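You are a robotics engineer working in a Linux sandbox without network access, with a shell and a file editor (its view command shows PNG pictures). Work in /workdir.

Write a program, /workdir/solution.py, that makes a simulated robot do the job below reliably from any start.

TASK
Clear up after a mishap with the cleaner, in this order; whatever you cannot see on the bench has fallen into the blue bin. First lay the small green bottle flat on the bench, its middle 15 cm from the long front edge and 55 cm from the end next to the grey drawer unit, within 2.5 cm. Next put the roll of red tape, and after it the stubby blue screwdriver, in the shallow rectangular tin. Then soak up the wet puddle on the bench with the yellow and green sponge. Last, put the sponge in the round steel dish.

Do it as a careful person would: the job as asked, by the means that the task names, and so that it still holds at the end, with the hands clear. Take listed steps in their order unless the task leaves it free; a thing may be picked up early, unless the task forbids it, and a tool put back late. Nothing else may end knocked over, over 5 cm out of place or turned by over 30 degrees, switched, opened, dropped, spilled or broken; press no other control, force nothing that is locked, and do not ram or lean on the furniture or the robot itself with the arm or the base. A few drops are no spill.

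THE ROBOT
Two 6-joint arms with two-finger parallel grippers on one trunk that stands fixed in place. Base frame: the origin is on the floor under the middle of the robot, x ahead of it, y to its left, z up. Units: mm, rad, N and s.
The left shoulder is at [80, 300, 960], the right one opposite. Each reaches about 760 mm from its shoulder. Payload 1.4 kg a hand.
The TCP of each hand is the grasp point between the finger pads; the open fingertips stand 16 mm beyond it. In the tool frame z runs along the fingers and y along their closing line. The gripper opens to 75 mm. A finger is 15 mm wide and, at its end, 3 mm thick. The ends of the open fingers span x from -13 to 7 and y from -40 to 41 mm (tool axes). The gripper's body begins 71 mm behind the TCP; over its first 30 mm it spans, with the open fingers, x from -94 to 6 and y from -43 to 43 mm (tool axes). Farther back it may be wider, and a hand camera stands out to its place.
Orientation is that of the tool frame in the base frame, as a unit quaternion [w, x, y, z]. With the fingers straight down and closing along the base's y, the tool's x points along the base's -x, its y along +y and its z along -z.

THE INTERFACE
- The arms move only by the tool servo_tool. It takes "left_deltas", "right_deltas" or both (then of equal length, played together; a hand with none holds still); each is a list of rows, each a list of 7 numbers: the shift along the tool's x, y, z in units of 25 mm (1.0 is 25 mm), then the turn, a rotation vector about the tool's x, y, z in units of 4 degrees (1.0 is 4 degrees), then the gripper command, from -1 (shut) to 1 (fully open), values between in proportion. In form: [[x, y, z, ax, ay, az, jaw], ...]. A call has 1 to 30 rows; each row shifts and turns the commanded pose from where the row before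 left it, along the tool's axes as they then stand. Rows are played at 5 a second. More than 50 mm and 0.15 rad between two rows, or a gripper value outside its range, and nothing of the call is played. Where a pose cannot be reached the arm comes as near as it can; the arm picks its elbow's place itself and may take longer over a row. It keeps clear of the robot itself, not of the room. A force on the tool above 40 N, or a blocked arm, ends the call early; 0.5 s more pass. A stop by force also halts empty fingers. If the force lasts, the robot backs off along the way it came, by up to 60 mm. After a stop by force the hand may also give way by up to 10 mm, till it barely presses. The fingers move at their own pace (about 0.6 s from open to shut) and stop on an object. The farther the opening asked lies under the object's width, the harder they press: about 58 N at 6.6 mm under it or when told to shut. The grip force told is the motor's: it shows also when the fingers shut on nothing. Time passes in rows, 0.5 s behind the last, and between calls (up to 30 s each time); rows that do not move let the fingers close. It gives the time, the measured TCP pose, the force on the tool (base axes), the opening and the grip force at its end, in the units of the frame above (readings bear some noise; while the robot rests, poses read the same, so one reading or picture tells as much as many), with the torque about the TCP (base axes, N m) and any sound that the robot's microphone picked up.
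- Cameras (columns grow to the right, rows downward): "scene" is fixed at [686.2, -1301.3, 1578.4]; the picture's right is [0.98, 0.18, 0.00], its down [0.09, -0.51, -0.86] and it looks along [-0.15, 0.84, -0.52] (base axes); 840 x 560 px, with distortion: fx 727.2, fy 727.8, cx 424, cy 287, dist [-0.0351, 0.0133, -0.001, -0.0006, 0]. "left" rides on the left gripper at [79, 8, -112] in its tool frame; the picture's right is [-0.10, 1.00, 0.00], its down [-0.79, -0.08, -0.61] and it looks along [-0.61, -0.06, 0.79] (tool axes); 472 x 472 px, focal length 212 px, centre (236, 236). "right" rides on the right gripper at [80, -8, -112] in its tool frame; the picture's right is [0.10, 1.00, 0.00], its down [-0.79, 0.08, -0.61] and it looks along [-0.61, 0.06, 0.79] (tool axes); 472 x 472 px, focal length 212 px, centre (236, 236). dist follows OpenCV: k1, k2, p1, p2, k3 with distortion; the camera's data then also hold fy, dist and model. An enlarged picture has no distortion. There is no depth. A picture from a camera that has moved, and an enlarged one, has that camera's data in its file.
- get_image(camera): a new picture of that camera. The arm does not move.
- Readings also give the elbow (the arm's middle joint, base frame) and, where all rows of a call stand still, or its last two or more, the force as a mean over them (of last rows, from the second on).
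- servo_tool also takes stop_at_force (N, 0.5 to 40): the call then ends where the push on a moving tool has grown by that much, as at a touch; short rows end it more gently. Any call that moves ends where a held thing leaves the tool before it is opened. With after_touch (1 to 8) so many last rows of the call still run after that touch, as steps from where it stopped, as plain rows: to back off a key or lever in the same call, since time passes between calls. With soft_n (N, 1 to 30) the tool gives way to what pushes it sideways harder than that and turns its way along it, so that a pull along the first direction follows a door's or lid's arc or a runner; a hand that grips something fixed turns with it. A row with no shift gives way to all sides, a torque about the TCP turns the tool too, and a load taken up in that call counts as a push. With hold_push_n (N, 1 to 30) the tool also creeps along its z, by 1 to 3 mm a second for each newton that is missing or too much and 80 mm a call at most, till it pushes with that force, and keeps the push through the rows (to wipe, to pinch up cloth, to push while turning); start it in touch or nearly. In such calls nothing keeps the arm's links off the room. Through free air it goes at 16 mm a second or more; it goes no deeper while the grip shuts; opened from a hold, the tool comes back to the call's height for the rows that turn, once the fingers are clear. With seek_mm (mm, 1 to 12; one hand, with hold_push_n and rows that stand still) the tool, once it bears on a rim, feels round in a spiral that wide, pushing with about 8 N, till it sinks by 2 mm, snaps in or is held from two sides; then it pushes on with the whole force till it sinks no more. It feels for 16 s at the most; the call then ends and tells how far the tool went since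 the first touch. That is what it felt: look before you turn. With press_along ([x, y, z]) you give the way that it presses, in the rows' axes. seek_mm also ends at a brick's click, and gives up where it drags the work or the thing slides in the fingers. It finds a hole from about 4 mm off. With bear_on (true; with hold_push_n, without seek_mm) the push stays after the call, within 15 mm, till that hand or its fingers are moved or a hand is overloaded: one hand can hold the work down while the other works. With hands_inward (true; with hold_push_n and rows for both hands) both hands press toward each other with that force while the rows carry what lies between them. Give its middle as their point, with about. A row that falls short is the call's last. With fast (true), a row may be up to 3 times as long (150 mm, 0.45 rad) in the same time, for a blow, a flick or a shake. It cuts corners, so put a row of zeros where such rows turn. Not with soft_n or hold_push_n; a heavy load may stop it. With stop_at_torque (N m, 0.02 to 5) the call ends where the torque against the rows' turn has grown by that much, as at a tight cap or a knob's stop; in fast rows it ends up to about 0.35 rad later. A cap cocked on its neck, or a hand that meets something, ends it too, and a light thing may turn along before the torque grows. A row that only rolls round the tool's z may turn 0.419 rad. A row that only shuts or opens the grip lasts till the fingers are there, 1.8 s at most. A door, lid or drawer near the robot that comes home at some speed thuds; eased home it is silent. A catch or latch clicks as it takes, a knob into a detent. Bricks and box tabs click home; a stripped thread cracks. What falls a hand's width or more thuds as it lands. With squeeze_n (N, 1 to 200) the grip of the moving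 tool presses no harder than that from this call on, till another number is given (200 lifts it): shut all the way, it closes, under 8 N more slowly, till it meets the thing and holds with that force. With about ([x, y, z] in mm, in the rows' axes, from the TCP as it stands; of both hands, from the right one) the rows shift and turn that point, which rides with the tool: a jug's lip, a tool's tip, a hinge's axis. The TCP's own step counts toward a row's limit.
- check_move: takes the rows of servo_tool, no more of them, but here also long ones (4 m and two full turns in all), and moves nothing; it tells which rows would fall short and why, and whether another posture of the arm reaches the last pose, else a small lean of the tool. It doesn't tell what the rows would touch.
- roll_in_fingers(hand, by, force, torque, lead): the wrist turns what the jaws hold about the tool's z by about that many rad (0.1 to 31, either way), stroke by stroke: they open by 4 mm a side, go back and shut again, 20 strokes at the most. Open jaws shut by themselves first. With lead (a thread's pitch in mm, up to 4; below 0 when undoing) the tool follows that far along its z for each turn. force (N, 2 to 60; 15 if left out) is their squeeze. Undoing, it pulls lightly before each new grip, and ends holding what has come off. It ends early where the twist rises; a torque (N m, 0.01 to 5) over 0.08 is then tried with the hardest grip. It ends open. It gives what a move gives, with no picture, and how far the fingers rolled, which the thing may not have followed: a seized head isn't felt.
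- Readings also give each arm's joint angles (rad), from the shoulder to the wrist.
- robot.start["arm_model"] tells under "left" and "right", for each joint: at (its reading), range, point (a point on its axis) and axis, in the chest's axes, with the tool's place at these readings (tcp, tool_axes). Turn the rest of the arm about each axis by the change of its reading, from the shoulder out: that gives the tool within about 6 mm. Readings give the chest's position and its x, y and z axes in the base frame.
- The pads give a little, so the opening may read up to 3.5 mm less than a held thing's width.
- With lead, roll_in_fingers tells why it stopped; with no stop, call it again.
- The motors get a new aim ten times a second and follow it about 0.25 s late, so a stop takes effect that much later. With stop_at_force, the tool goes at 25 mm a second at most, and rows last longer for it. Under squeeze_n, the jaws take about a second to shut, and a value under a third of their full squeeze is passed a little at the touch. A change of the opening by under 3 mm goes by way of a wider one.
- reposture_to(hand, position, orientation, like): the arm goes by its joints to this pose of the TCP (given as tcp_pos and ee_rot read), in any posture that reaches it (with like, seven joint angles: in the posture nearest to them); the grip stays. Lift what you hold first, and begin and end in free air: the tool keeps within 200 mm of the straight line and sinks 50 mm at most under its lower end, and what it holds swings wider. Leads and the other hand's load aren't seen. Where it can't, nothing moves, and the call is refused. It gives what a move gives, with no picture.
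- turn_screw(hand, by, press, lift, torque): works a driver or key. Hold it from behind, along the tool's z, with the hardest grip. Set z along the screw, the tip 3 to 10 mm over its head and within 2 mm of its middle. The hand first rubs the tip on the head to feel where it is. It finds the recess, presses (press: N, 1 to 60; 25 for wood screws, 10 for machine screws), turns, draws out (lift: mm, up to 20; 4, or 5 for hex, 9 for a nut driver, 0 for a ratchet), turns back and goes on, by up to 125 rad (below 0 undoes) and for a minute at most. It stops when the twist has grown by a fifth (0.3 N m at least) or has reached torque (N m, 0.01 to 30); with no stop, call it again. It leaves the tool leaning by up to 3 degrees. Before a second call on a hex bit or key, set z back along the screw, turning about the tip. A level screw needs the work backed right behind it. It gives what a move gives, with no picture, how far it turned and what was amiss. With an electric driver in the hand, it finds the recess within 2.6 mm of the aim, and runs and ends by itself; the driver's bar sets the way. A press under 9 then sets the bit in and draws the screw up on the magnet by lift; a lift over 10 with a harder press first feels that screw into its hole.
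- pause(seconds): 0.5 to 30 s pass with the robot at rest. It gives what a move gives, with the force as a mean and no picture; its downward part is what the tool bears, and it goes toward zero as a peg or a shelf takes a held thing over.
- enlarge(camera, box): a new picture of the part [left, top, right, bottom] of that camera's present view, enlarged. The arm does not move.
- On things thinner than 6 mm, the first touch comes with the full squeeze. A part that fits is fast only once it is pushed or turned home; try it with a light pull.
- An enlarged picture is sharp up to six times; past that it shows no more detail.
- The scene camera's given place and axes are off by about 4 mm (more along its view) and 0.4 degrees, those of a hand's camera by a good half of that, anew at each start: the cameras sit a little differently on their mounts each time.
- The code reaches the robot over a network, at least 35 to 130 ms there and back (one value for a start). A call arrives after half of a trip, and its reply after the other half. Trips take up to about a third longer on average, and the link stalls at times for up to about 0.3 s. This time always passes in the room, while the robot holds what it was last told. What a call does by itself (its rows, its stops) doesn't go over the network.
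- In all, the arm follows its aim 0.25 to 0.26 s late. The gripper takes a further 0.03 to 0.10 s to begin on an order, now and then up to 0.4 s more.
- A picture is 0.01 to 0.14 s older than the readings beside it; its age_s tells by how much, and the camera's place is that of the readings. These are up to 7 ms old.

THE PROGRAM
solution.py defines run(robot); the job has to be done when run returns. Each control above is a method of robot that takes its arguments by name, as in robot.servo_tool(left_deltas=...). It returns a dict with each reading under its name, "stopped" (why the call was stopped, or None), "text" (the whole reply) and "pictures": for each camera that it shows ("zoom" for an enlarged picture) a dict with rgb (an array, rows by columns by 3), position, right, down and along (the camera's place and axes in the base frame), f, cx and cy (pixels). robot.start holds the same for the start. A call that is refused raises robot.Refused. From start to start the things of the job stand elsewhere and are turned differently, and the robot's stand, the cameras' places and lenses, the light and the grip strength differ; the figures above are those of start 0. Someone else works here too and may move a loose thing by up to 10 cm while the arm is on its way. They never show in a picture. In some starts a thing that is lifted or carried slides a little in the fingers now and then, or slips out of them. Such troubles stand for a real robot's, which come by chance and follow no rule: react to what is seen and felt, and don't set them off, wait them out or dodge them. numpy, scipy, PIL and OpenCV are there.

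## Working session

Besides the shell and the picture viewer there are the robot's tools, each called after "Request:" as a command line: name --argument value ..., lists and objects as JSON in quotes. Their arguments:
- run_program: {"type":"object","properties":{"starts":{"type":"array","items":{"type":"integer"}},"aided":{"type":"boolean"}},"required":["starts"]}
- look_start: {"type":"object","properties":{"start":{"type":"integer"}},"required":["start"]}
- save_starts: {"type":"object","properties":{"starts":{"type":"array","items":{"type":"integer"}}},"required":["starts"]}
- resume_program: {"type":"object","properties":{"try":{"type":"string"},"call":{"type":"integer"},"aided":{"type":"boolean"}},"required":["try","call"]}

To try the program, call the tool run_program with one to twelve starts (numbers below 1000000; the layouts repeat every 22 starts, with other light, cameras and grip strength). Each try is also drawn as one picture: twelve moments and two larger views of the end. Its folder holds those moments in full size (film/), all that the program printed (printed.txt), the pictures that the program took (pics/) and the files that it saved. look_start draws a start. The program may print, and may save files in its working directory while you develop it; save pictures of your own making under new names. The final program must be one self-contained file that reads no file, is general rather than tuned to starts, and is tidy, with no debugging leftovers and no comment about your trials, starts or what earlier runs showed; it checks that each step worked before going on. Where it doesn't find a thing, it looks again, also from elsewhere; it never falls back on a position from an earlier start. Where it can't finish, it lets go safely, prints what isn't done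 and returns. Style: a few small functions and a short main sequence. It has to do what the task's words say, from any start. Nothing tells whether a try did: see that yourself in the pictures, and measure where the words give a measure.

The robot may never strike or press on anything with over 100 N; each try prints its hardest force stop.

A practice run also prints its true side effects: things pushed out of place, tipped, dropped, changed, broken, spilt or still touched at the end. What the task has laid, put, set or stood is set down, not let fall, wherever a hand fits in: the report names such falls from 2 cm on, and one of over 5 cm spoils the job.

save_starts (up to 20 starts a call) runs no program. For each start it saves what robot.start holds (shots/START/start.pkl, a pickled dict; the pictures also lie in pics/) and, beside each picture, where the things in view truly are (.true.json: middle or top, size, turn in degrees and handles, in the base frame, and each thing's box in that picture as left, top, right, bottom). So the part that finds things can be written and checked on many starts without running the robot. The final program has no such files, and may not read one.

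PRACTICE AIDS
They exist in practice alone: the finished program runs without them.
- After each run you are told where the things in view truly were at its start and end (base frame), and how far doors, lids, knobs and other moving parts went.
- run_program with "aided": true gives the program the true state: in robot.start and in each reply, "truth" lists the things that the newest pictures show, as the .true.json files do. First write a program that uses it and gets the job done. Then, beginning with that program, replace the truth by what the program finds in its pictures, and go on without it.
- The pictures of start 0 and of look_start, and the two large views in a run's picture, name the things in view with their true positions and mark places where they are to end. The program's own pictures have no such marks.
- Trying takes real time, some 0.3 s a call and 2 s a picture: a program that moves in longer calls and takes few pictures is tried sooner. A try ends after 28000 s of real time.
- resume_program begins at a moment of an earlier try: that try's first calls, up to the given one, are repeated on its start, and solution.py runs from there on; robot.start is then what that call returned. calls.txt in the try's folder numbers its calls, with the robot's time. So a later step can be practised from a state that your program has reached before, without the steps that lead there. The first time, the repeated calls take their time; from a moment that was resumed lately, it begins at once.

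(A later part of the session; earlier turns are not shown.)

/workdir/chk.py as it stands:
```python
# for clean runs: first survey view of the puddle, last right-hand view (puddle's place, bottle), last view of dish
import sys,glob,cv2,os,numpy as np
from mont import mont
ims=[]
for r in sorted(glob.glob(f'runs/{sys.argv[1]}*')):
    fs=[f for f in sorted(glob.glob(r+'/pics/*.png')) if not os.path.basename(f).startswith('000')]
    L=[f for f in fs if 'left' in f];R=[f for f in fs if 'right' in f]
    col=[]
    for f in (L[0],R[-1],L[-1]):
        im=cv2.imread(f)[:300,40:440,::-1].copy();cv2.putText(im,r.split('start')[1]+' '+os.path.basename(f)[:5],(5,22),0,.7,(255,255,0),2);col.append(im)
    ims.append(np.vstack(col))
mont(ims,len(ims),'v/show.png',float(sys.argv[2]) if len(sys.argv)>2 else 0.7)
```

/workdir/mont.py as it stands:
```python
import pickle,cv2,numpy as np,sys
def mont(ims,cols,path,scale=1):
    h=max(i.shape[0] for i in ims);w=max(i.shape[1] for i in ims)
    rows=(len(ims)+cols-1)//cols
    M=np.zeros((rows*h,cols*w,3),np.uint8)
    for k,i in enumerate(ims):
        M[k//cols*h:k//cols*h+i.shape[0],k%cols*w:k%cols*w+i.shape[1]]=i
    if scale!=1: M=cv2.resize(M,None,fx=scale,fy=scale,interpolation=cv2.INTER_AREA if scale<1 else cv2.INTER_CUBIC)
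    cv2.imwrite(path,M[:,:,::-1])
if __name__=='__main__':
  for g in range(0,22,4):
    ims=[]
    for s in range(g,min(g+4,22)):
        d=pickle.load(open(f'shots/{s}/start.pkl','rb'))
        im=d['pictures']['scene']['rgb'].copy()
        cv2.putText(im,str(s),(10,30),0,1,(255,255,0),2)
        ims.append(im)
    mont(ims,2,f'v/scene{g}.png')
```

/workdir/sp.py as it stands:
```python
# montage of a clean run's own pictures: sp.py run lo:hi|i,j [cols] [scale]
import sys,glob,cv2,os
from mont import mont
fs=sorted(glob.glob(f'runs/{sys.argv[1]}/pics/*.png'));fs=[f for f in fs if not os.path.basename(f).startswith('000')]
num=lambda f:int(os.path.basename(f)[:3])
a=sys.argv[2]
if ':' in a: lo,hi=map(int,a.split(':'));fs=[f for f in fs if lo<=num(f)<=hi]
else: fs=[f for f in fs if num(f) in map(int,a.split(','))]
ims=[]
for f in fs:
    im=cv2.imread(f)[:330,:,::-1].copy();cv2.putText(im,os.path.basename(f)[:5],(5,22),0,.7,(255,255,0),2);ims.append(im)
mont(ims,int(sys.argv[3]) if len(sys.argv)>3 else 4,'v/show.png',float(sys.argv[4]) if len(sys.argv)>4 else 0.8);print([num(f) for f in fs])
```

Request:
run_program --starts '[311,312,313,314,316,317,318]'

```text
start 311: the program ran to its end; ended at 389 s after 228 calls; force stops 0; side effects: none; picture: runs/033_start311/film.png
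truly, at the start (base frame, mm): cleaner bottle middle [484.0, -229.0, 786.0], turned -166.0 degrees; wide bench top top [600.0, -120.0, 760.0], turned -90.0 degrees; insulating tape middle [541.0, -168.0, 773.0], turned -90.0 degrees; cleaner tin middle [551.0, -479.0, 776.0], turned -127.0 degrees; stubby screwdriver middle [460.0, -140.0, 780.0], turned -90.0 degrees; sponge middle [650.0, 59.0, 776.0]; screw dish middle [488.0, 329.0, 781.0], turned 11.0 degrees; bottle cap middle [471.0, -179.0, 786.0], turned -166.0 degrees; steel bin middle [520.0, -180.0, 802.0], turned -90.0 degrees; core offcut middle [575.0, -261.0, 767.0], turned 8.0 degrees; core offcut middle [514.0, -90.0, 767.0], turned 109.0 degrees; core offcut middle [574.0, -96.0, 767.0], turned -71.0 degrees; choke core middle [706.0, -347.0, 778.0], turned -125.0 degrees; copper coil middle [702.0, -360.0, 778.0], turned -125.0 degrees; copper coil middle [716.0, -339.0, 778.0], turned -125.0 degrees; dust brush middle [700.0, 230.0, 768.0], turned -86.0 degrees
truly, at the end (base frame, mm): cleaner bottle middle [536.0, 24.0, 781.0], turned 100.0 degrees; wide bench top top [600.0, -120.0, 760.0], turned -90.0 degrees; insulating tape middle [559.0, -448.0, 773.0], turned -52.0 degrees; cleaner tin middle [551.0, -478.0, 776.0], turned -125.0 degrees; stubby screwdriver middle [546.0, -492.0, 788.0], turned 86.0 degrees; sponge middle [488.0, 329.0, 790.0]; screw dish middle [488.0, 329.0, 781.0], turned 11.0 degrees; core offcut middle [575.0, -262.0, 767.0], turned 8.0 degrees; steel bin middle [521.0, -180.0, 802.0], turned -90.0 degrees; scrap scale tare button middle [704.0, 410.0, 779.0], slid to -0.0 (shut 0.0, open 2.0); copper coil middle [702.0, -360.0, 778.0], turned -125.0 degrees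; choke core middle [706.0, -347.0, 778.0], turned -125.0 degrees; choke core middle [715.0, -442.0, 778.0], turned -70.0 degrees; copper coil middle [715.0, -429.0, 778.0], turned -70.0 degrees; copper coil middle [723.0, -452.0, 778.0], turned -70.0 degrees; copper coil middle [716.0, -339.0, 778.0], turned -125.0 degrees
truly, parts that move: scrap scale tare button slides from 0 (shut) to 2 (open) mm: -0 at the start, -0 to -0 on the way, -0 at the end; supply rocker switch turns from -11 (shut) to 11 (open) degrees: -11 at the start, -11 to -11 on the way, -11 at the end; dead supply fan wheel turns from 0 (shut) to 360 (open) degrees: 0 at the start, 0 to 0 on the way, 0 at the end; supply fan wheel turns from 0 (shut) to 360 (open) degrees: 0 at the start, 0 to 0 on the way, 0 at the end

start 312: the program ran to its end; ended at 385 s after 221 calls; force stops 0; side effects: none; picture: runs/033_start312/film.png
truly, at the start (base frame, mm): cleaner bottle middle [434.0, -179.0, 786.0], turned -166.0 degrees; wide bench top top [550.0, -70.0, 760.0], turned -90.0 degrees; insulating tape middle [491.0, -118.0, 773.0], turned -90.0 degrees; cleaner tin middle [526.0, -332.0, 776.0], turned -82.0 degrees; stubby screwdriver middle [410.0, -90.0, 780.0], turned -90.0 degrees; sponge middle [591.0, 75.0, 776.0]; screw dish middle [397.0, 353.0, 781.0], turned 17.0 degrees; bottle cap middle [421.0, -129.0, 786.0], turned -166.0 degrees; steel bin middle [470.0, -130.0, 802.0], turned -90.0 degrees; copper coil middle [652.0, -310.0, 778.0], turned -125.0 degrees; choke core middle [656.0, -297.0, 778.0], turned -125.0 degrees; dust brush middle [650.0, 280.0, 768.0], turned -86.0 degrees; copper coil middle [666.0, -289.0, 778.0], turned -125.0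 degrees; core offcut middle [464.0, -40.0, 767.0], turned 109.0 degrees; copper coil middle [665.0, -379.0, 778.0], turned -70.0 degrees; choke core middle [665.0, -392.0, 778.0], turned -70.0 degrees
truly, at the end (base frame, mm): cleaner bottle middle [490.0, 72.0, 782.0], turned 100.0 degrees; insulating tape middle [517.0, -362.0, 773.0], turned -159.0 degrees; cleaner tin middle [525.0, -332.0, 776.0], turned -85.0 degrees; stubby screwdriver middle [534.0, -320.0, 787.0], turned -101.0 degrees; sponge middle [399.0, 355.0, 790.0]; screw dish middle [397.0, 353.0, 781.0], turned 17.0 degrees; scrap scale tare button middle [654.0, 460.0, 779.0], slid to -0.0 (shut 0.0, open 2.0); choke core middle [665.0, -392.0, 778.0], turned -70.0 degrees; copper coil middle [665.0, -379.0, 778.0], turned -70.0 degrees; copper coil middle [673.0, -402.0, 778.0], turned -70.0 degrees; copper coil middle [652.0, -310.0, 778.0], turned -125.0 degrees; choke core middle [656.0, -297.0, 778.0], turned -125.0 degrees; steel yoke middle [694.0, -381.0, 778.0], turned -70.0 degrees; dust brush middle [650.0, 280.0, 768.0], turned -86.0 degrees; copper coil middle [666.0, -289.0, 778.0], turned -125.0 degrees; steel yoke middle [681.0, -315.0, 778.0], turned -125.0 degrees
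truly, parts that move: supply rocker switch turns from -11 (shut) to 11 (open) degrees: -11 at the start, -11 to -11 on the way, -11 at the end; scrap scale tare button slides from 0 (shut) to 2 (open) mm: -0 at the start, -0 to -0 on the way, -0 at the end; dead supply fan wheel turns from 0 (shut) to 360 (open) degrees: 0 at the start, 0 to 0 on the way, 0 at the end; supply fan wheel turns from 0 (shut) to 360 (open) degrees: 0 at the start, 0 to 0 on the way, 0 at the end

start 313: the program ran to its end; ended at 373 s after 212 calls; force stops 0; side effects: none; picture: runs/033_start313/film.png
truly, at the start (base frame, mm): cleaner bottle middle [484.0, -229.0, 786.0], turned -166.0 degrees; insulating tape middle [541.0, -168.0, 773.0], turned -90.0 degrees; cleaner tin middle [465.0, -489.0, 776.0], turned -113.0 degrees; stubby screwdriver middle [460.0, -140.0, 780.0], turned -90.0 degrees; sponge middle [570.0, 119.0, 776.0]; screw dish middle [492.0, 338.0, 781.0], turned 87.0 degrees; bottle cap middle [471.0, -179.0, 786.0], turned -166.0 degrees; steel bin middle [520.0, -180.0, 802.0], turned -90.0 degrees; core offcut middle [575.0, -261.0, 767.0], turned 8.0 degrees; core offcut middle [514.0, -90.0, 767.0], turned 109.0 degrees; core offcut middle [574.0, -96.0, 767.0], turned -71.0 degrees; choke core middle [706.0, -347.0, 778.0], turned -125.0 degrees; copper coil middle [702.0, -360.0, 778.0], turned -125.0 degrees; dust brush middle [700.0, 230.0, 768.0], turned -86.0 degrees; copper coil middle [716.0, -339.0, 778.0], turned -125.0 degrees; steel yoke middle [731.0, -365.0, 778.0], turned -125.0 degrees
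truly, at the end (base frame, mm): cleaner bottle middle [536.0, 28.0, 782.0], turned 105.0 degrees; wide bench top top [600.0, -120.0, 760.0], turned -90.0 degrees; insulating tape middle [489.0, -468.0, 773.0], turned -91.0 degrees; cleaner tin middle [467.0, -489.0, 776.0], turned -113.0 degrees; stubby screwdriver middle [463.0, -502.0, 788.0], turned 40.0 degrees; sponge middle [493.0, 337.0, 790.0]; screw dish middle [492.0, 338.0, 781.0], turned 87.0 degrees; core offcut middle [575.0, -261.0, 767.0], turned 9.0 degrees; steel bin middle [519.0, -180.0, 802.0], turned -90.0 degrees; copper coil middle [702.0, -360.0, 778.0], turned -125.0 degrees; choke core middle [706.0, -347.0, 778.0], turned -125.0 degrees; scrap scale tare button middle [704.0, 410.0, 779.0], slid to -0.0 (shut 0.0, open 2.0); choke core middle [715.0, -442.0, 778.0], turned -70.0 degrees; copper coil middle [715.0, -429.0, 778.0], turned -70.0 degrees; copper coil middle [716.0, -339.0, 778.0], turned -125.0 degrees; copper coil middle [723.0, -452.0, 778.0], turned -70.0 degrees
truly, parts that move: scrap scale tare button slides from 0 (shut) to 2 (open) mm: -0 at the start, -0 to -0 on the way, -0 at the end; supply rocker switch turns from -11 (shut) to 11 (open) degrees: -11 at the start, -11 to -11 on the way, -11 at the end; supply fan wheel turns from 0 (shut) to 360 (open) degrees: 0 at the start, 0 to 0 on the way, 0 at the end

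start 314: the program ran to its end; ended at 372 s after 207 calls; force stops 0; side effects: none; picture: runs/033_start314/film.png
truly, at the start (base frame, mm): cleaner bottle middle [484.0, -179.0, 786.0], turned -166.0 degrees; insulating tape middle [541.0, -118.0, 773.0], turned -90.0 degrees; cleaner tin middle [473.0, -377.0, 776.0], turned 173.0 degrees; stubby screwdriver middle [460.0, -90.0, 780.0], turned -90.0 degrees; sponge middle [644.0, 67.0, 776.0]; screw dish middle [528.0, 433.0, 781.0], turned 171.0 degrees; bottle cap middle [471.0, -129.0, 786.0], turned -166.0 degrees; core offcut middle [575.0, -211.0, 767.0], turned 8.0 degrees; steel bin middle [520.0, -130.0, 802.0], turned -90.0 degrees; core offcut middle [514.0, -40.0, 767.0], turned 109.0 degrees; copper coil middle [702.0, -310.0, 778.0], turned -125.0 degrees; choke core middle [706.0, -297.0, 778.0], turned -125.0 degrees; dust brush middle [700.0, 280.0, 768.0], turned -86.0 degrees; core offcut middle [574.0, -46.0, 767.0], turned -71.0 degrees; copper coil middle [716.0, -289.0, 778.0], turned -125.0 degrees; copper coil middle [715.0, -379.0, 778.0], turned -70.0 degrees
truly, at the end (base frame, mm): cleaner bottle middle [534.0, 78.0, 782.0], turned 99.0 degrees; insulating tape middle [441.0, -387.0, 773.0], turned 68.0 degrees; cleaner tin middle [472.0, -377.0, 776.0], turned 175.0 degrees; stubby screwdriver middle [485.0, -364.0, 787.0], turned -176.0 degrees; sponge middle [530.0, 433.0, 790.0]; screw dish middle [528.0, 433.0, 781.0], turned 172.0 degrees; scrap scale tare button middle [704.0, 460.0, 779.0], slid to -0.0 (shut 0.0, open 2.0); choke core middle [715.0, -392.0, 778.0], turned -70.0 degrees; copper coil middle [715.0, -379.0, 778.0], turned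 -70.0 degrees; copper coil middle [723.0, -402.0, 778.0], turned -70.0 degrees; copper coil middle [702.0, -310.0, 778.0], turned -125.0 degrees; steel bin middle [520.0, -130.0, 802.0], turned -90.0 degrees; choke core middle [706.0, -297.0, 778.0], turned -125.0 degrees; dust brush middle [700.0, 280.0, 768.0], turned -86.0 degrees; steel yoke middle [744.0, -381.0, 778.0], turned -70.0 degrees; copper coil middle [716.0, -289.0, 778.0], turned -125.0 degrees
truly, parts that move: scrap scale tare button slides from 0 (shut) to 2 (open) mm: -0 at the start, -0 to -0 on the way, -0 at the end; supply rocker switch turns from -11 (shut) to 11 (open) degrees: -11 at the start, -11 to -11 on the way, -11 at the end; dead supply fan wheel turns from 0 (shut) to 360 (open) degrees: 0 at the start, 0 to 0 on the way, 0 at the end; supply fan wheel turns from 0 (shut) to 360 (open) degrees: 0 at the start, 0 to 0 on the way, 0 at the end

start 316: the program ran to its end; ended at 371 s after 212 calls; force stops 0; side effects: none; picture: runs/033_start316/film.png
truly, at the start (base frame, mm): cleaner bottle middle [484.0, -229.0, 786.0], turned -166.0 degrees; insulating tape middle [541.0, -168.0, 773.0], turned -90.0 degrees; cleaner tin middle [439.0, -474.0, 776.0], turned 167.0 degrees; stubby screwdriver middle [460.0, -140.0, 780.0], turned -90.0 degrees; sponge middle [613.0, 32.0, 776.0]; screw dish middle [531.0, 366.0, 781.0], turned -162.0 degrees; bottle cap middle [471.0, -179.0, 786.0], turned -166.0 degrees; steel bin middle [520.0, -180.0, 802.0], turned -90.0 degrees; core offcut middle [575.0, -261.0, 767.0], turned 8.0 degrees; core offcut middle [514.0, -90.0, 767.0], turned 109.0 degrees; core offcut middle [574.0, -96.0, 767.0],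 turned -71.0 degrees; choke core middle [706.0, -347.0, 778.0], turned -125.0 degrees; copper coil middle [702.0, -360.0, 778.0], turned -125.0 degrees; dust brush middle [700.0, 230.0, 768.0], turned -86.0 degrees; copper coil middle [716.0, -339.0, 778.0], turned -125.0 degrees; scrap scale tare button middle [704.0, 410.0, 779.0], slid to -0.0 (shut 0.0, open 2.0)
truly, at the end (base frame, mm): cleaner bottle middle [534.0, 26.0, 781.0], turned 100.0 degrees; wide bench top top [600.0, -120.0, 760.0], turned -90.0 degrees; insulating tape middle [475.0, -467.0, 773.0], turned -119.0 degrees; cleaner tin middle [444.0, -473.0, 776.0], turned 168.0 degrees; stubby screwdriver middle [433.0, -474.0, 788.0], turned 19.0 degrees; sponge middle [532.0, 365.0, 790.0]; screw dish middle [531.0, 366.0, 781.0], turned -162.0 degrees; core offcut middle [575.0, -261.0, 767.0], turned 8.0 degrees; steel bin middle [520.0, -180.0, 802.0], turned -90.0 degrees; scrap scale tare button middle [704.0, 410.0, 779.0], slid to -0.0 (shut 0.0, open 2.0); copper coil middle [702.0, -360.0, 778.0], turned -125.0 degrees; choke core middle [706.0, -347.0, 778.0], turned -125.0 degrees; choke core middle [715.0, -442.0, 778.0], turned -70.0 degrees; copper coil middle [715.0, -429.0, 778.0], turned -70.0 degrees; copper coil middle [723.0, -452.0, 778.0], turned -70.0 degrees; copper coil middle [716.0, -339.0, 778.0], turned -125.0 degrees
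truly, parts that move: scrap scale tare button slides from 0 (shut) to 2 (open) mm: -0 at the start, -0 to -0 on the way, -0 at the end; dead supply fan wheel turns from 0 (shut) to 360 (open) degrees: 0 at the start, 0 to 0 on the way, 0 at the end; supply rocker switch turns from -11 (shut) to 11 (open) degrees: -11 at the start, -11 to -11 on the way, -11 at the end; supply fan wheel turns from 0 (shut) to 360 (open) degrees: 0 at the start, 0 to 0 on the way, 0 at the end

start 317: the program ran to its end; ended at 382 s after 202 calls; force stops 0; side effects: none; picture: runs/033_start317/film.png
truly, at the start (base frame, mm): cleaner bottle middle [434.0, -229.0, 786.0], turned -166.0 degrees; insulating tape middle [491.0, -168.0, 773.0], turned -90.0 degrees; cleaner tin middle [480.0, -546.0, 776.0], turned -68.0 degrees; stubby screwdriver middle [410.0, -140.0, 780.0], turned -90.0 degrees; sponge middle [596.0, 52.0, 776.0]; screw dish middle [496.0, 314.0, 781.0], turned -58.0 degrees; bottle cap middle [421.0, -179.0, 786.0], turned -166.0 degrees; steel bin middle [470.0, -180.0, 802.0], turned -90.0 degrees; core offcut middle [525.0, -261.0, 767.0], turned 8.0 degrees; core offcut middle [464.0, -90.0, 767.0], turned 109.0 degrees; core offcut middle [524.0, -96.0, 767.0], turned -71.0 degrees; choke core middle [656.0, -347.0, 778.0], turned -125.0 degrees; copper coil middle [652.0, -360.0, 778.0], turned -125.0 degrees; dust brush middle [650.0, 230.0, 768.0], turned -86.0 degrees; copper coil middle [666.0, -339.0, 778.0], turned -125.0 degrees; steel yoke middle [681.0, -365.0, 778.0], turned -125.0 degrees
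truly, at the end (base frame, mm): cleaner bottle middle [484.0, 31.0, 781.0], turned 105.0 degrees; wide bench top top [550.0, -120.0, 760.0], turned -90.0 degrees; insulating tape middle [477.0, -577.0, 773.0], turned -142.0 degrees; cleaner tin middle [478.0, -546.0, 776.0], turned -69.0 degrees; stubby screwdriver middle [477.0, -530.0, 788.0], turned -99.0 degrees; sponge middle [496.0, 312.0, 790.0]; screw dish middle [496.0, 314.0, 781.0], turned -58.0 degrees; core offcut middle [525.0, -261.0, 767.0], turned 8.0 degrees; copper coil middle [652.0, -360.0, 778.0], turned -125.0 degrees; steel bin middle [470.0, -180.0, 802.0], turned -90.0 degrees; choke core middle [665.0, -442.0, 778.0], turned -70.0 degrees; choke core middle [656.0, -347.0, 778.0], turned -125.0 degrees; copper coil middle [665.0, -429.0, 778.0], turned -70.0 degrees; copper coil middle [673.0, -452.0, 778.0], turned -70.0 degrees; copper coil middle [666.0, -339.0, 778.0], turned -125.0 degrees; steel yoke middle [681.0, -365.0, 778.0], turned -125.0 degrees
truly, parts that move: scrap scale tare button slides from 0 (shut) to 2 (open) mm: -0 at the start, -0 to -0 on the way, -0 at the end; supply rocker switch turns from -11 (shut) to 11 (open) degrees: -11 at the start, -11 to -11 on the way, -11 at the end; supply fan wheel turns from 0 (shut) to 360 (open) degrees: 0 at the start, 0 to 0 on the way, 0 at the end

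start 318: the program ran to its end; ended at 408 s after 243 calls; force stops 0; side effects: none; picture: runs/033_start318/film.png
truly, at the start (base frame, mm): cleaner bottle middle [484.0, -179.0, 786.0], turned -166.0 degrees; insulating tape middle [541.0, -118.0, 773.0], turned -90.0 degrees; cleaner tin middle [546.0, -459.0, 776.0], turned -48.0 degrees; stubby screwdriver middle [460.0, -90.0, 780.0], turned -90.0 degrees; sponge middle [641.0, 84.0, 776.0]; screw dish middle [489.0, 352.0, 781.0], turned 47.0 degrees; bottle cap middle [471.0, -129.0, 786.0], turned -166.0 degrees; core offcut middle [575.0, -211.0, 767.0], turned 8.0 degrees; steel bin middle [520.0, -130.0, 802.0], turned -90.0 degrees; core offcut middle [514.0, -40.0, 767.0], turned 109.0 degrees; copper coil middle [702.0, -310.0, 778.0], turned -125.0 degrees; choke core middle [706.0, -297.0, 778.0], turned -125.0 degrees; dust brush middle [700.0, 280.0, 768.0], turned -86.0 degrees; core offcut middle [574.0, -46.0, 767.0], turned -71.0 degrees; copper coil middle [716.0, -289.0, 778.0], turned -125.0 degrees; copper coil middle [715.0, -379.0, 778.0], turned -70.0 degrees
truly, at the end (base frame, mm): cleaner bottle middle [529.0, 74.0, 782.0], turned 94.0 degrees; wide bench top top [600.0, -70.0, 760.0], turned -90.0 degrees; insulating tape middle [560.0, -482.0, 773.0], turned -125.0 degrees; cleaner tin middle [551.0, -452.0, 776.0], turned -50.0 degrees; stubby screwdriver middle [558.0, -444.0, 789.0], turned -72.0 degrees; sponge middle [491.0, 351.0, 790.0]; screw dish middle [489.0, 352.0, 781.0], turned 47.0 degrees; core offcut middle [575.0, -211.0, 767.0], turned 8.0 degrees; scrap scale tare button middle [704.0, 460.0, 779.0], slid to -0.0 (shut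 0.0, open 2.0); choke core middle [715.0, -392.0, 778.0], turned -70.0 degrees; copper coil middle [715.0, -379.0, 778.0], turned -70.0 degrees; copper coil middle [702.0, -310.0, 778.0], turned -125.0 degrees; steel bin middle [520.0, -130.0, 802.0], turned -90.0 degrees; copper coil middle [723.0, -402.0, 778.0], turned -70.0 degrees; choke core middle [706.0, -297.0, 778.0], turned -125.0 degrees; copper coil middle [716.0, -289.0, 778.0], turned -125.0 degrees
truly, parts that move: supply rocker switch turns from -11 (shut) to 11 (open) degrees: -11 at the start, -11 to -11 on the way, -11 at the end; dead supply fan wheel turns from 0 (shut) to 360 (open) degrees: 0 at the start, 0 to 0 on the way, 0 at the end; supply fan wheel turns from 0 (shut) to 360 (open) degrees: 0 at the start, 0 to 0 on the way, 0 at the end; scrap scale tare button slides from 0 (shut) to 2 (open) mm: -0 at the start, -0 to -0 on the way, -0 at the end
Trying again, because something is under the right hand.
```

```bash
cd /workdir; python3 chk.py 033
```

```text
(no output)
```

View /workdir/v/show.png

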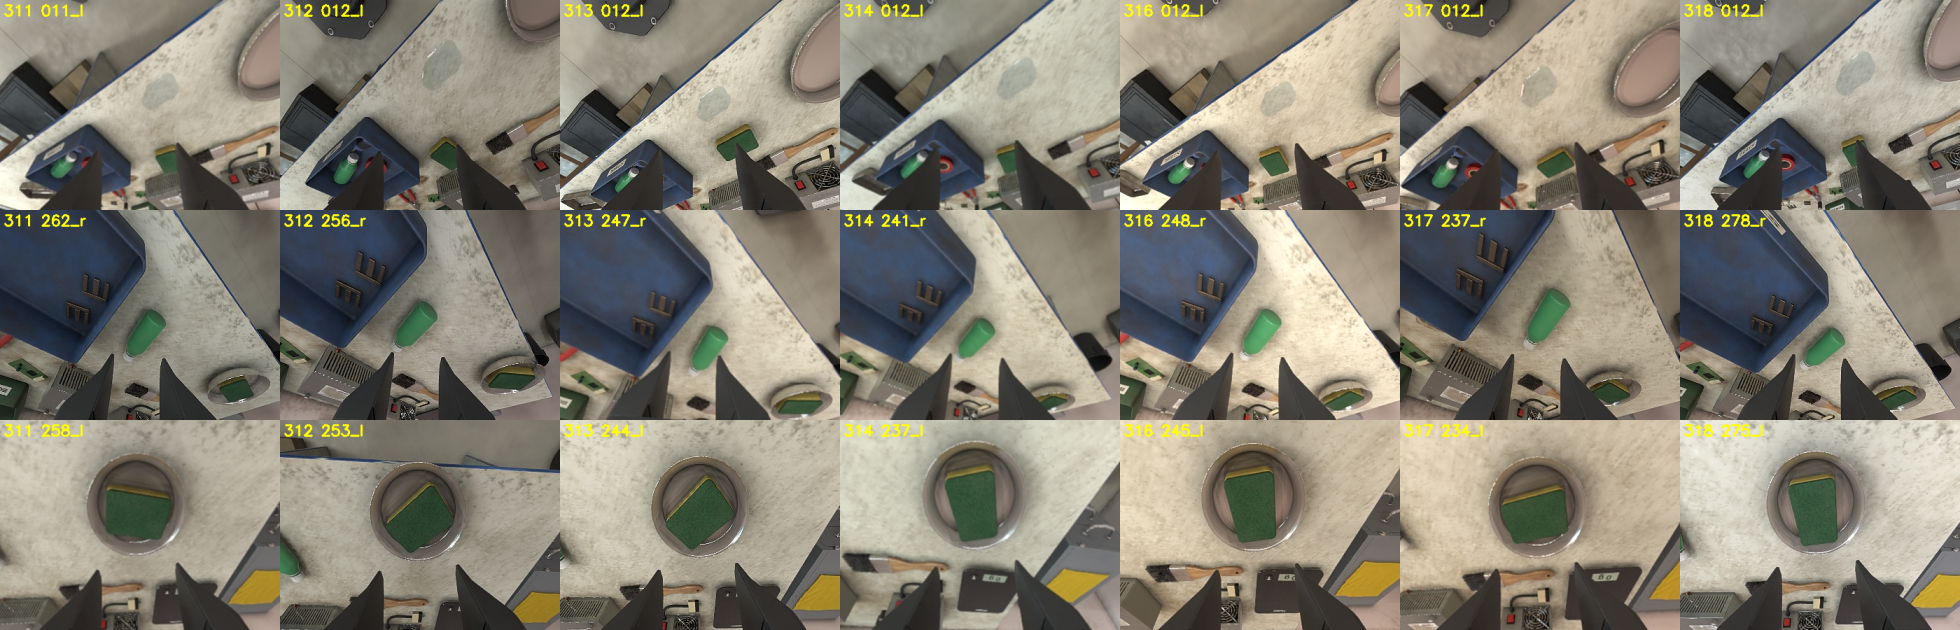

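Request:
run_program --starts '[319,320,321,323,325,326,327]'

```text
start 319: the program ran to its end; ended at 399 s after 233 calls; force stops 0; side effects: none; picture: runs/034_start319/film.png
truly, at the start (base frame, mm): cleaner bottle middle [534.0, -229.0, 786.0], turned -166.0 degrees; insulating tape middle [591.0, -168.0, 773.0], turned -90.0 degrees; cleaner tin middle [500.0, -438.0, 776.0], turned -141.0 degrees; stubby screwdriver middle [510.0, -140.0, 780.0], turned -90.0 degrees; sponge middle [688.0, 33.0, 776.0]; screw dish middle [581.0, 340.0, 781.0], turned -171.0 degrees; bottle cap middle [521.0, -179.0, 786.0], turned -166.0 degrees; steel bin middle [570.0, -180.0, 802.0], turned -90.0 degrees; core offcut middle [625.0, -261.0, 767.0], turned 8.0 degrees; core offcut middle [564.0, -90.0, 767.0], turned 109.0 degrees; core offcut middle [624.0, -96.0, 767.0], turned -71.0 degrees; choke core middle [756.0, -347.0, 778.0], turned -125.0 degrees; copper coil middle [752.0, -360.0, 778.0], turned -125.0 degrees; dust brush middle [750.0, 230.0, 768.0], turned -86.0 degrees; copper coil middle [766.0, -339.0, 778.0], turned -125.0 degrees; scrap scale tare button middle [754.0, 410.0, 779.0], slid to -0.0 (shut 0.0, open 2.0)
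truly, at the end (base frame, mm): cleaner bottle middle [577.0, 45.0, 781.0], turned 105.0 degrees; wide bench top top [650.0, -120.0, 760.0], turned -90.0 degrees; insulating tape middle [471.0, -445.0, 773.0], turned 151.0 degrees; cleaner tin middle [500.0, -440.0, 776.0], turned -146.0 degrees; stubby screwdriver middle [511.0, -450.0, 788.0], turned -152.0 degrees; sponge middle [581.0, 342.0, 790.0]; screw dish middle [581.0, 340.0, 781.0], turned -171.0 degrees; core offcut middle [623.0, -261.0, 767.0], turned 9.0 degrees; steel bin middle [568.0, -179.0, 802.0], turned -90.0 degrees; copper coil middle [752.0, -360.0, 778.0], turned -125.0 degrees; choke core middle [756.0, -347.0, 778.0], turned -125.0 degrees; choke core middle [765.0, -442.0, 778.0], turned -70.0 degrees; copper coil middle [765.0, -429.0, 778.0], turned -70.0 degrees; scrap scale tare button middle [754.0, 410.0, 779.0], slid to -0.0 (shut 0.0, open 2.0); copper coil middle [766.0, -339.0, 778.0], turned -125.0 degrees; copper coil middle [773.0, -452.0, 778.0], turned -70.0 degrees
truly, parts that move: scrap scale tare button slides from 0 (shut) to 2 (open) mm: -0 at the start, -0 to -0 on the way, -0 at the end; supply rocker switch turns from -11 (shut) to 11 (open) degrees: -11 at the start, -11 to -11 on the way, -11 at the end; supply fan wheel turns from 0 (shut) to 360 (open) degrees: 0 at the start, 0 to 0 on the way, 0 at the end

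start 320: the program ran to its end; ended at 387 s after 234 calls; force stops 0; side effects: none; picture: runs/034_start320/film.png
truly, at the start (base frame, mm): cleaner bottle middle [484.0, -229.0, 786.0], turned -166.0 degrees; insulating tape middle [541.0, -168.0, 773.0], turned -90.0 degrees; cleaner tin middle [528.0, -557.0, 776.0], turned -101.0 degrees; stubby screwdriver middle [460.0, -140.0, 780.0], turned -90.0 degrees; sponge middle [629.0, 56.0, 776.0]; screw dish middle [505.0, 322.0, 781.0], turned -115.0 degrees; bottle cap middle [471.0, -179.0, 786.0], turned -166.0 degrees; steel bin middle [520.0, -180.0, 802.0], turned -90.0 degrees; core offcut middle [575.0, -261.0, 767.0], turned 8.0 degrees; core offcut middle [514.0, -90.0, 767.0], turned 109.0 degrees; choke core middle [706.0, -347.0, 778.0], turned -125.0 degrees; copper coil middle [702.0, -360.0, 778.0], turned -125.0 degrees; dust brush middle [700.0, 230.0, 768.0], turned -86.0 degrees; copper coil middle [716.0, -339.0, 778.0], turned -125.0 degrees; steel yoke middle [731.0, -365.0, 778.0], turned -125.0 degrees; copper coil middle [715.0, -429.0, 778.0], turned -70.0 degrees
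truly, at the end (base frame, mm): cleaner bottle middle [537.0, 32.0, 782.0], turned 96.0 degrees; wide bench top top [600.0, -120.0, 760.0], turned -90.0 degrees; insulating tape middle [518.0, -524.0, 773.0], turned 160.0 degrees; cleaner tin middle [526.0, -551.0, 776.0], turned -98.0 degrees; stubby screwdriver middle [531.0, -561.0, 788.0], turned 94.0 degrees; sponge middle [508.0, 322.0, 790.0]; screw dish middle [505.0, 322.0, 781.0], turned -115.0 degrees; core offcut middle [575.0, -261.0, 767.0], turned 9.0 degrees; steel bin middle [520.0, -180.0, 802.0], turned -90.0 degrees; copper coil middle [702.0, -360.0, 778.0], turned -125.0 degrees; scrap scale tare button middle [704.0, 410.0, 779.0], slid to -0.0 (shut 0.0, open 2.0); choke core middle [715.0, -442.0, 778.0], turned -70.0 degrees; choke core middle [706.0, -347.0, 778.0], turned -125.0 degrees; copper coil middle [715.0, -429.0, 778.0], turned -70.0 degrees; copper coil middle [723.0, -452.0, 778.0], turned -70.0 degrees; copper coil middle [716.0, -339.0, 778.0], turned -125.0 degrees
truly, parts that move: supply rocker switch turns from -11 (shut) to 11 (open) degrees: -11 at the start, -11 to -11 on the way, -11 at the end; scrap scale tare button slides from 0 (shut) to 2 (open) mm: -0 at the start, -0 to -0 on the way, -0 at the end; dead supply fan wheel turns from 0 (shut) to 360 (open) degrees: 0 at the start, 0 to 0 on the way, 0 at the end; supply fan wheel turns from 0 (shut) to 360 (open) degrees: 0 at the start, 0 to 0 on the way, 0 at the end

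start 321: the program ran to its end; ended at 433 s after 260 calls; force stops 0; side effects: none; picture: runs/034_start321/film.png
truly, at the start (base frame, mm): cleaner bottle middle [434.0, -229.0, 786.0], turned -166.0 degrees; wide bench top top [550.0, -120.0, 760.0], turned -90.0 degrees; insulating tape middle [491.0, -168.0, 773.0], turned -90.0 degrees; cleaner tin middle [423.0, -523.0, 776.0], turned 92.0 degrees; stubby screwdriver middle [410.0, -140.0, 780.0], turned -90.0 degrees; sponge middle [584.0, 48.0, 776.0]; screw dish middle [412.0, 316.0, 781.0], turned 148.0 degrees; bottle cap middle [421.0, -179.0, 786.0], turned -166.0 degrees; steel bin middle [470.0, -180.0, 802.0], turned -90.0 degrees; core offcut middle [525.0, -261.0, 767.0], turned 8.0 degrees; core offcut middle [464.0, -90.0, 767.0], turned 109.0 degrees; core offcut middle [524.0, -96.0, 767.0], turned -71.0 degrees; choke core middle [656.0, -347.0, 778.0], turned -125.0 degrees; copper coil middle [652.0, -360.0, 778.0], turned -125.0 degrees; dust brush middle [650.0, 230.0, 768.0], turned -86.0 degrees; copper coil middle [666.0, -339.0, 778.0], turned -125.0 degrees
truly, at the end (base frame, mm): cleaner bottle middle [488.0, 22.0, 781.0], turned 94.0 degrees; wide bench top top [550.0, -120.0, 760.0], turned -90.0 degrees; insulating tape middle [411.0, -546.0, 773.0], turned -163.0 degrees; cleaner tin middle [423.0, -517.0, 776.0], turned 90.0 degrees; stubby screwdriver middle [426.0, -502.0, 788.0], turned -120.0 degrees; sponge middle [412.0, 313.0, 790.0]; screw dish middle [412.0, 316.0, 781.0], turned 148.0 degrees; core offcut middle [525.0, -261.0, 767.0], turned 9.0 degrees; scrap scale tare button middle [654.0, 410.0, 779.0], slid to -0.0 (shut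 0.0, open 2.0); choke core middle [665.0, -442.0, 778.0], turned -70.0 degrees; copper coil middle [652.0, -360.0, 778.0], turned -125.0 degrees; copper coil middle [665.0, -429.0, 778.0], turned -70.0 degrees; choke core middle [656.0, -347.0, 778.0], turned -125.0 degrees; copper coil middle [673.0, -452.0, 778.0], turned -70.0 degrees; steel bin middle [470.0, -180.0, 802.0], turned -90.0 degrees; copper coil middle [666.0, -339.0, 778.0], turned -125.0 degrees
truly, parts that move: scrap scale tare button slides from 0 (shut) to 2 (open) mm: -0 at the start, -0 to -0 on the way, -0 at the end; supply rocker switch turns from -11 (shut) to 11 (open) degrees: -11 at the start, -11 to -11 on the way, -11 at the end; supply fan wheel turns from 0 (shut) to 360 (open) degrees: 0 at the start, 0 to 0 on the way, 0 at the end

start 323: the program ran to its end; ended at 419 s after 231 calls; force stops 0; side effects: none; picture: runs/034_start323/film.png
truly, at the start (base frame, mm): cleaner bottle middle [484.0, -179.0, 786.0], turned -166.0 degrees; insulating tape middle [541.0, -118.0, 773.0], turned -90.0 degrees; cleaner tin middle [445.0, -399.0, 776.0], turned -107.0 degrees; stubby screwdriver middle [460.0, -90.0, 780.0], turned -90.0 degrees; sponge middle [626.0, 96.0, 776.0]; screw dish middle [493.0, 322.0, 781.0], turned -10.0 degrees; bottle cap middle [471.0, -129.0, 786.0], turned -166.0 degrees; core offcut middle [575.0, -211.0, 767.0], turned 8.0 degrees; steel bin middle [520.0, -130.0, 802.0], turned -90.0 degrees; core offcut middle [514.0, -40.0, 767.0], turned 109.0 degrees; copper coil middle [702.0, -310.0, 778.0], turned -125.0 degrees; choke core middle [706.0, -297.0, 778.0], turned -125.0 degrees; dust brush middle [700.0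, 280.0, 768.0], turned -86.0 degrees; core offcut middle [574.0, -46.0, 767.0], turned -71.0 degrees; copper coil middle [716.0, -289.0, 778.0], turned -125.0 degrees; copper coil middle [715.0, -379.0, 778.0], turned -70.0 degrees
truly, at the end (base frame, mm): cleaner bottle middle [533.0, 76.0, 782.0], turned 100.0 degrees; wide bench top top [600.0, -70.0, 760.0], turned -90.0 degrees; insulating tape middle [425.0, -364.0, 773.0], turned 134.0 degrees; cleaner tin middle [429.0, -394.0, 776.0], turned -107.0 degrees; stubby screwdriver middle [436.0, -406.0, 788.0], turned 85.0 degrees; sponge middle [494.0, 321.0, 790.0]; screw dish middle [493.0, 322.0, 781.0], turned -9.0 degrees; core offcut middle [575.0, -211.0, 767.0], turned 8.0 degrees; scrap scale tare button middle [704.0, 460.0, 779.0], slid to -0.0 (shut 0.0, open 2.0); choke core middle [715.0, -392.0, 778.0], turned -70.0 degrees; copper coil middle [715.0, -379.0, 778.0], turned -70.0 degrees; copper coil middle [702.0, -310.0, 778.0], turned -125.0 degrees; copper coil middle [723.0, -402.0, 778.0], turned -70.0 degrees; steel bin middle [520.0, -130.0, 802.0], turned -90.0 degrees; choke core middle [706.0, -297.0, 778.0], turned -125.0 degrees; copper coil middle [716.0, -289.0, 778.0], turned -125.0 degrees
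truly, parts that move: scrap scale tare button slides from 0 (shut) to 2 (open) mm: -0 at the start, -0 to -0 on the way, -0 at the end; supply rocker switch turns from -11 (shut) to 11 (open) degrees: -11 at the start, -11 to -11 on the way, -11 at the end; supply fan wheel turns from 0 (shut) to 360 (open) degrees: 0 at the start, 0 to 0 on the way, 0 at the end
Trying again, because the tape is not where it was.

start 325: the program ran to its end; ended at 410 s after 219 calls; force stops 0; side effects: none; picture: runs/034_start325/film.png
truly, at the start (base frame, mm): cleaner bottle middle [484.0, -229.0, 786.0], turned -166.0 degrees; insulating tape middle [541.0, -168.0, 773.0], turned -90.0 degrees; cleaner tin middle [439.0, -505.0, 776.0], turned -131.0 degrees; stubby screwdriver middle [460.0, -140.0, 780.0], turned -90.0 degrees; sponge middle [564.0, 123.0, 776.0]; screw dish middle [482.0, 284.0, 781.0], turned 156.0 degrees; bottle cap middle [471.0, -179.0, 786.0], turned -166.0 degrees; steel bin middle [520.0, -180.0, 802.0], turned -90.0 degrees; core offcut middle [575.0, -261.0, 767.0], turned 8.0 degrees; core offcut middle [514.0, -90.0, 767.0], turned 109.0 degrees; core offcut middle [574.0, -96.0, 767.0], turned -71.0 degrees; choke core middle [706.0, -347.0, 778.0], turned -125.0 degrees; copper coil middle [702.0, -360.0, 778.0], turned -125.0 degrees; dust brush middle [700.0, 230.0, 768.0], turned -86.0 degrees; copper coil middle [716.0, -339.0, 778.0], turned -125.0 degrees; steel yoke middle [731.0, -365.0, 778.0], turned -125.0 degrees
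truly, at the end (base frame, mm): cleaner bottle middle [535.0, 22.0, 782.0], turned 99.0 degrees; wide bench top top [600.0, -120.0, 760.0], turned -90.0 degrees; insulating tape middle [466.0, -491.0, 773.0], turned -107.0 degrees; cleaner tin middle [439.0, -503.0, 776.0], turned -132.0 degrees; stubby screwdriver middle [417.0, -499.0, 780.0], turned 57.0 degrees; sponge middle [487.0, 285.0, 790.0]; screw dish middle [482.0, 284.0, 781.0], turned 156.0 degrees; core offcut middle [575.0, -262.0, 767.0], turned 8.0 degrees; steel bin middle [521.0, -180.0, 802.0], turned -90.0 degrees; copper coil middle [702.0, -360.0, 778.0], turned -125.0 degrees; choke core middle [715.0, -442.0, 778.0], turned -70.0 degrees; choke core middle [706.0, -347.0, 778.0], turned -125.0 degrees; copper coil middle [715.0, -429.0, 778.0], turned -70.0 degrees; copper coil middle [723.0, -452.0, 778.0], turned -70.0 degrees; copper coil middle [716.0, -339.0, 778.0], turned -125.0 degrees; steel yoke middle [731.0, -365.0, 778.0], turned -125.0 degrees
truly, parts that move: scrap scale tare button slides from 0 (shut) to 2 (open) mm: -0 at the start, -0 to -0 on the way, -0 at the end; supply rocker switch turns from -11 (shut) to 11 (open) degrees: -11 at the start, -11 to -11 on the way, -11 at the end; supply fan wheel turns from 0 (shut) to 360 (open) degrees: 0 at the start, 0 to 0 on the way, 0 at the end
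Trying again, because the right arm was stopped: stopped in row 6 (right hand): the held thing left the tool; the commanded pose is now the measured one.

start 326: the program ran to its end; ended at 364 s after 212 calls; force stops 0; side effects: none; picture: runs/034_start326/film.png
truly, at the start (base frame, mm): cleaner bottle middle [484.0, -179.0, 786.0], turned -166.0 degrees; insulating tape middle [541.0, -118.0, 773.0], turned -90.0 degrees; cleaner tin middle [479.0, -340.0, 776.0], turned -51.0 degrees; stubby screwdriver middle [460.0, -90.0, 780.0], turned -90.0 degrees; sponge middle [649.0, 76.0, 776.0]; screw dish middle [530.0, 336.0, 781.0], turned 68.0 degrees; bottle cap middle [471.0, -129.0, 786.0], turned -166.0 degrees; core offcut middle [575.0, -211.0, 767.0], turned 8.0 degrees; steel bin middle [520.0, -130.0, 802.0], turned -90.0 degrees; core offcut middle [514.0, -40.0, 767.0], turned 109.0 degrees; copper coil middle [702.0, -310.0, 778.0], turned -125.0 degrees; dust brush middle [700.0, 280.0, 768.0], turned -86.0 degrees; choke core middle [706.0, -297.0, 778.0], turned -125.0 degrees; core offcut middle [574.0, -46.0, 767.0], turned -71.0 degrees; copper coil middle [716.0, -289.0, 778.0], turned -125.0 degrees; copper coil middle [715.0, -379.0, 778.0], turned -70.0 degrees
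truly, at the end (base frame, mm): cleaner bottle middle [537.0, 79.0, 782.0], turned 105.0 degrees; insulating tape middle [450.0, -328.0, 773.0], turned 10.0 degrees; cleaner tin middle [477.0, -342.0, 776.0], turned -50.0 degrees; stubby screwdriver middle [494.0, -342.0, 787.0], turned 141.0 degrees; sponge middle [535.0, 332.0, 790.0]; screw dish middle [530.0, 336.0, 781.0], turned 68.0 degrees; scrap scale tare button middle [704.0, 460.0, 779.0], slid to -0.0 (shut 0.0, open 2.0); choke core middle [715.0, -392.0, 778.0], turned -70.0 degrees; copper coil middle [715.0, -379.0, 778.0], turned -70.0 degrees; copper coil middle [723.0, -402.0, 778.0], turned -70.0 degrees; copper coil middle [702.0, -310.0, 778.0], turned -125.0 degrees; choke core middle [706.0, -297.0, 778.0], turned -125.0 degrees; steel bin middle [520.0, -130.0, 802.0], turned -90.0 degrees; dust brush middle [700.0, 280.0, 768.0], turned -86.0 degrees; steel yoke middle [744.0, -381.0, 778.0], turned -70.0 degrees; copper coil middle [716.0, -289.0, 778.0], turned -125.0 degrees
truly, parts that move: scrap scale tare button slides from 0 (shut) to 2 (open) mm: -0 at the start, -0 to -0 on the way, -0 at the end; supply rocker switch turns from -11 (shut) to 11 (open) degrees: -11 at the start, -11 to -11 on the way, -11 at the end; dead supply fan wheel turns from 0 (shut) to 360 (open) degrees: 0 at the start, 0 to 0 on the way, 0 at the end; supply fan wheel turns from 0 (shut) to 360 (open) degrees: 0 at the start, 0 to 0 on the way, 0 at the end
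Trying again, because something is under the right hand.

start 327: the program ran to its end; ended at 384 s after 210 calls; force stops 0; side effects: none; picture: runs/034_start327/film.png
truly, at the start (base frame, mm): cleaner bottle middle [434.0, -229.0, 786.0], turned -166.0 degrees; insulating tape middle [491.0, -168.0, 773.0], turned -90.0 degrees; cleaner tin middle [485.0, -506.0, 776.0], turned -132.0 degrees; stubby screwdriver middle [410.0, -140.0, 780.0], turned -90.0 degrees; sponge middle [592.0, 37.0, 776.0]; screw dish middle [474.0, 340.0, 781.0], turned 23.0 degrees; bottle cap middle [421.0, -179.0, 786.0], turned -166.0 degrees; steel bin middle [470.0, -180.0, 802.0], turned -90.0 degrees; core offcut middle [525.0, -261.0, 767.0], turned 8.0 degrees; core offcut middle [464.0, -90.0, 767.0], turned 109.0 degrees; core offcut middle [524.0, -96.0, 767.0], turned -71.0 degrees; choke core middle [656.0, -347.0, 778.0], turned -125.0 degrees; copper coil middle [652.0, -360.0, 778.0], turned -125.0 degrees; dust brush middle [650.0, 230.0, 768.0], turned -86.0 degrees; copper coil middle [666.0, -339.0, 778.0], turned -125.0 degrees; steel yoke middle [681.0, -365.0, 778.0], turned -125.0 degrees
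truly, at the end (base frame, mm): cleaner bottle middle [485.0, 28.0, 782.0], turned 100.0 degrees; wide bench top top [550.0, -120.0, 760.0], turned -90.0 degrees; insulating tape middle [496.0, -472.0, 773.0], turned -66.0 degrees; cleaner tin middle [486.0, -500.0, 776.0], turned -132.0 degrees; stubby screwdriver middle [481.0, -514.0, 788.0], turned 80.0 degrees; sponge middle [477.0, 342.0, 790.0]; screw dish middle [474.0, 340.0, 781.0], turned 23.0 degrees; core offcut middle [525.0, -261.0, 767.0], turned 9.0 degrees; copper coil middle [652.0, -360.0, 778.0], turned -125.0 degrees; choke core middle [665.0, -442.0, 778.0], turned -70.0 degrees; copper coil middle [665.0, -429.0, 778.0], turned -70.0 degrees; scrap scale tare button middle [654.0, 410.0, 779.0], slid to -0.0 (shut 0.0, open 2.0); choke core middle [656.0, -347.0, 778.0], turned -125.0 degrees; steel bin middle [470.0, -180.0, 802.0], turned -90.0 degrees; copper coil middle [673.0, -452.0, 778.0], turned -70.0 degrees; copper coil middle [666.0, -339.0, 778.0], turned -125.0 degrees
truly, parts that move: scrap scale tare button slides from 0 (shut) to 2 (open) mm: -0 at the start, -0 to -0 on the way, -0 at the end; supply rocker switch turns from -11 (shut) to 11 (open) degrees: -11 at the start, -11 to -11 on the way, -11 at the end; dead supply fan wheel turns from 0 (shut) to 360 (open) degrees: 0 at the start, 0 to 0 on the way, 0 at the end; supply fan wheel turns from 0 (shut) to 360 (open) degrees: 0 at the start, 0 to 0 on the way, 0 at the end
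Trying again, because something is under the right hand.
```

```bash
cd /workdir; python3 chk.py 034; cp v/show.png v/chk034.png; python3 sp.py 034_start325 20:190 8 0.5; cut -c1-140 runs/034_start325/calls.txt | grep -n -i "stop\|left the" | head
```

```text
[20, 24, 26, 35, 38, 48, 52, 56, 59, 73, 77, 82, 91, 94, 103, 106, 110, 113, 121, 124, 126, 127, 138, 141, 144, 147, 156, 158, 160, 171, 175, 177, 179, 183, 185]
```

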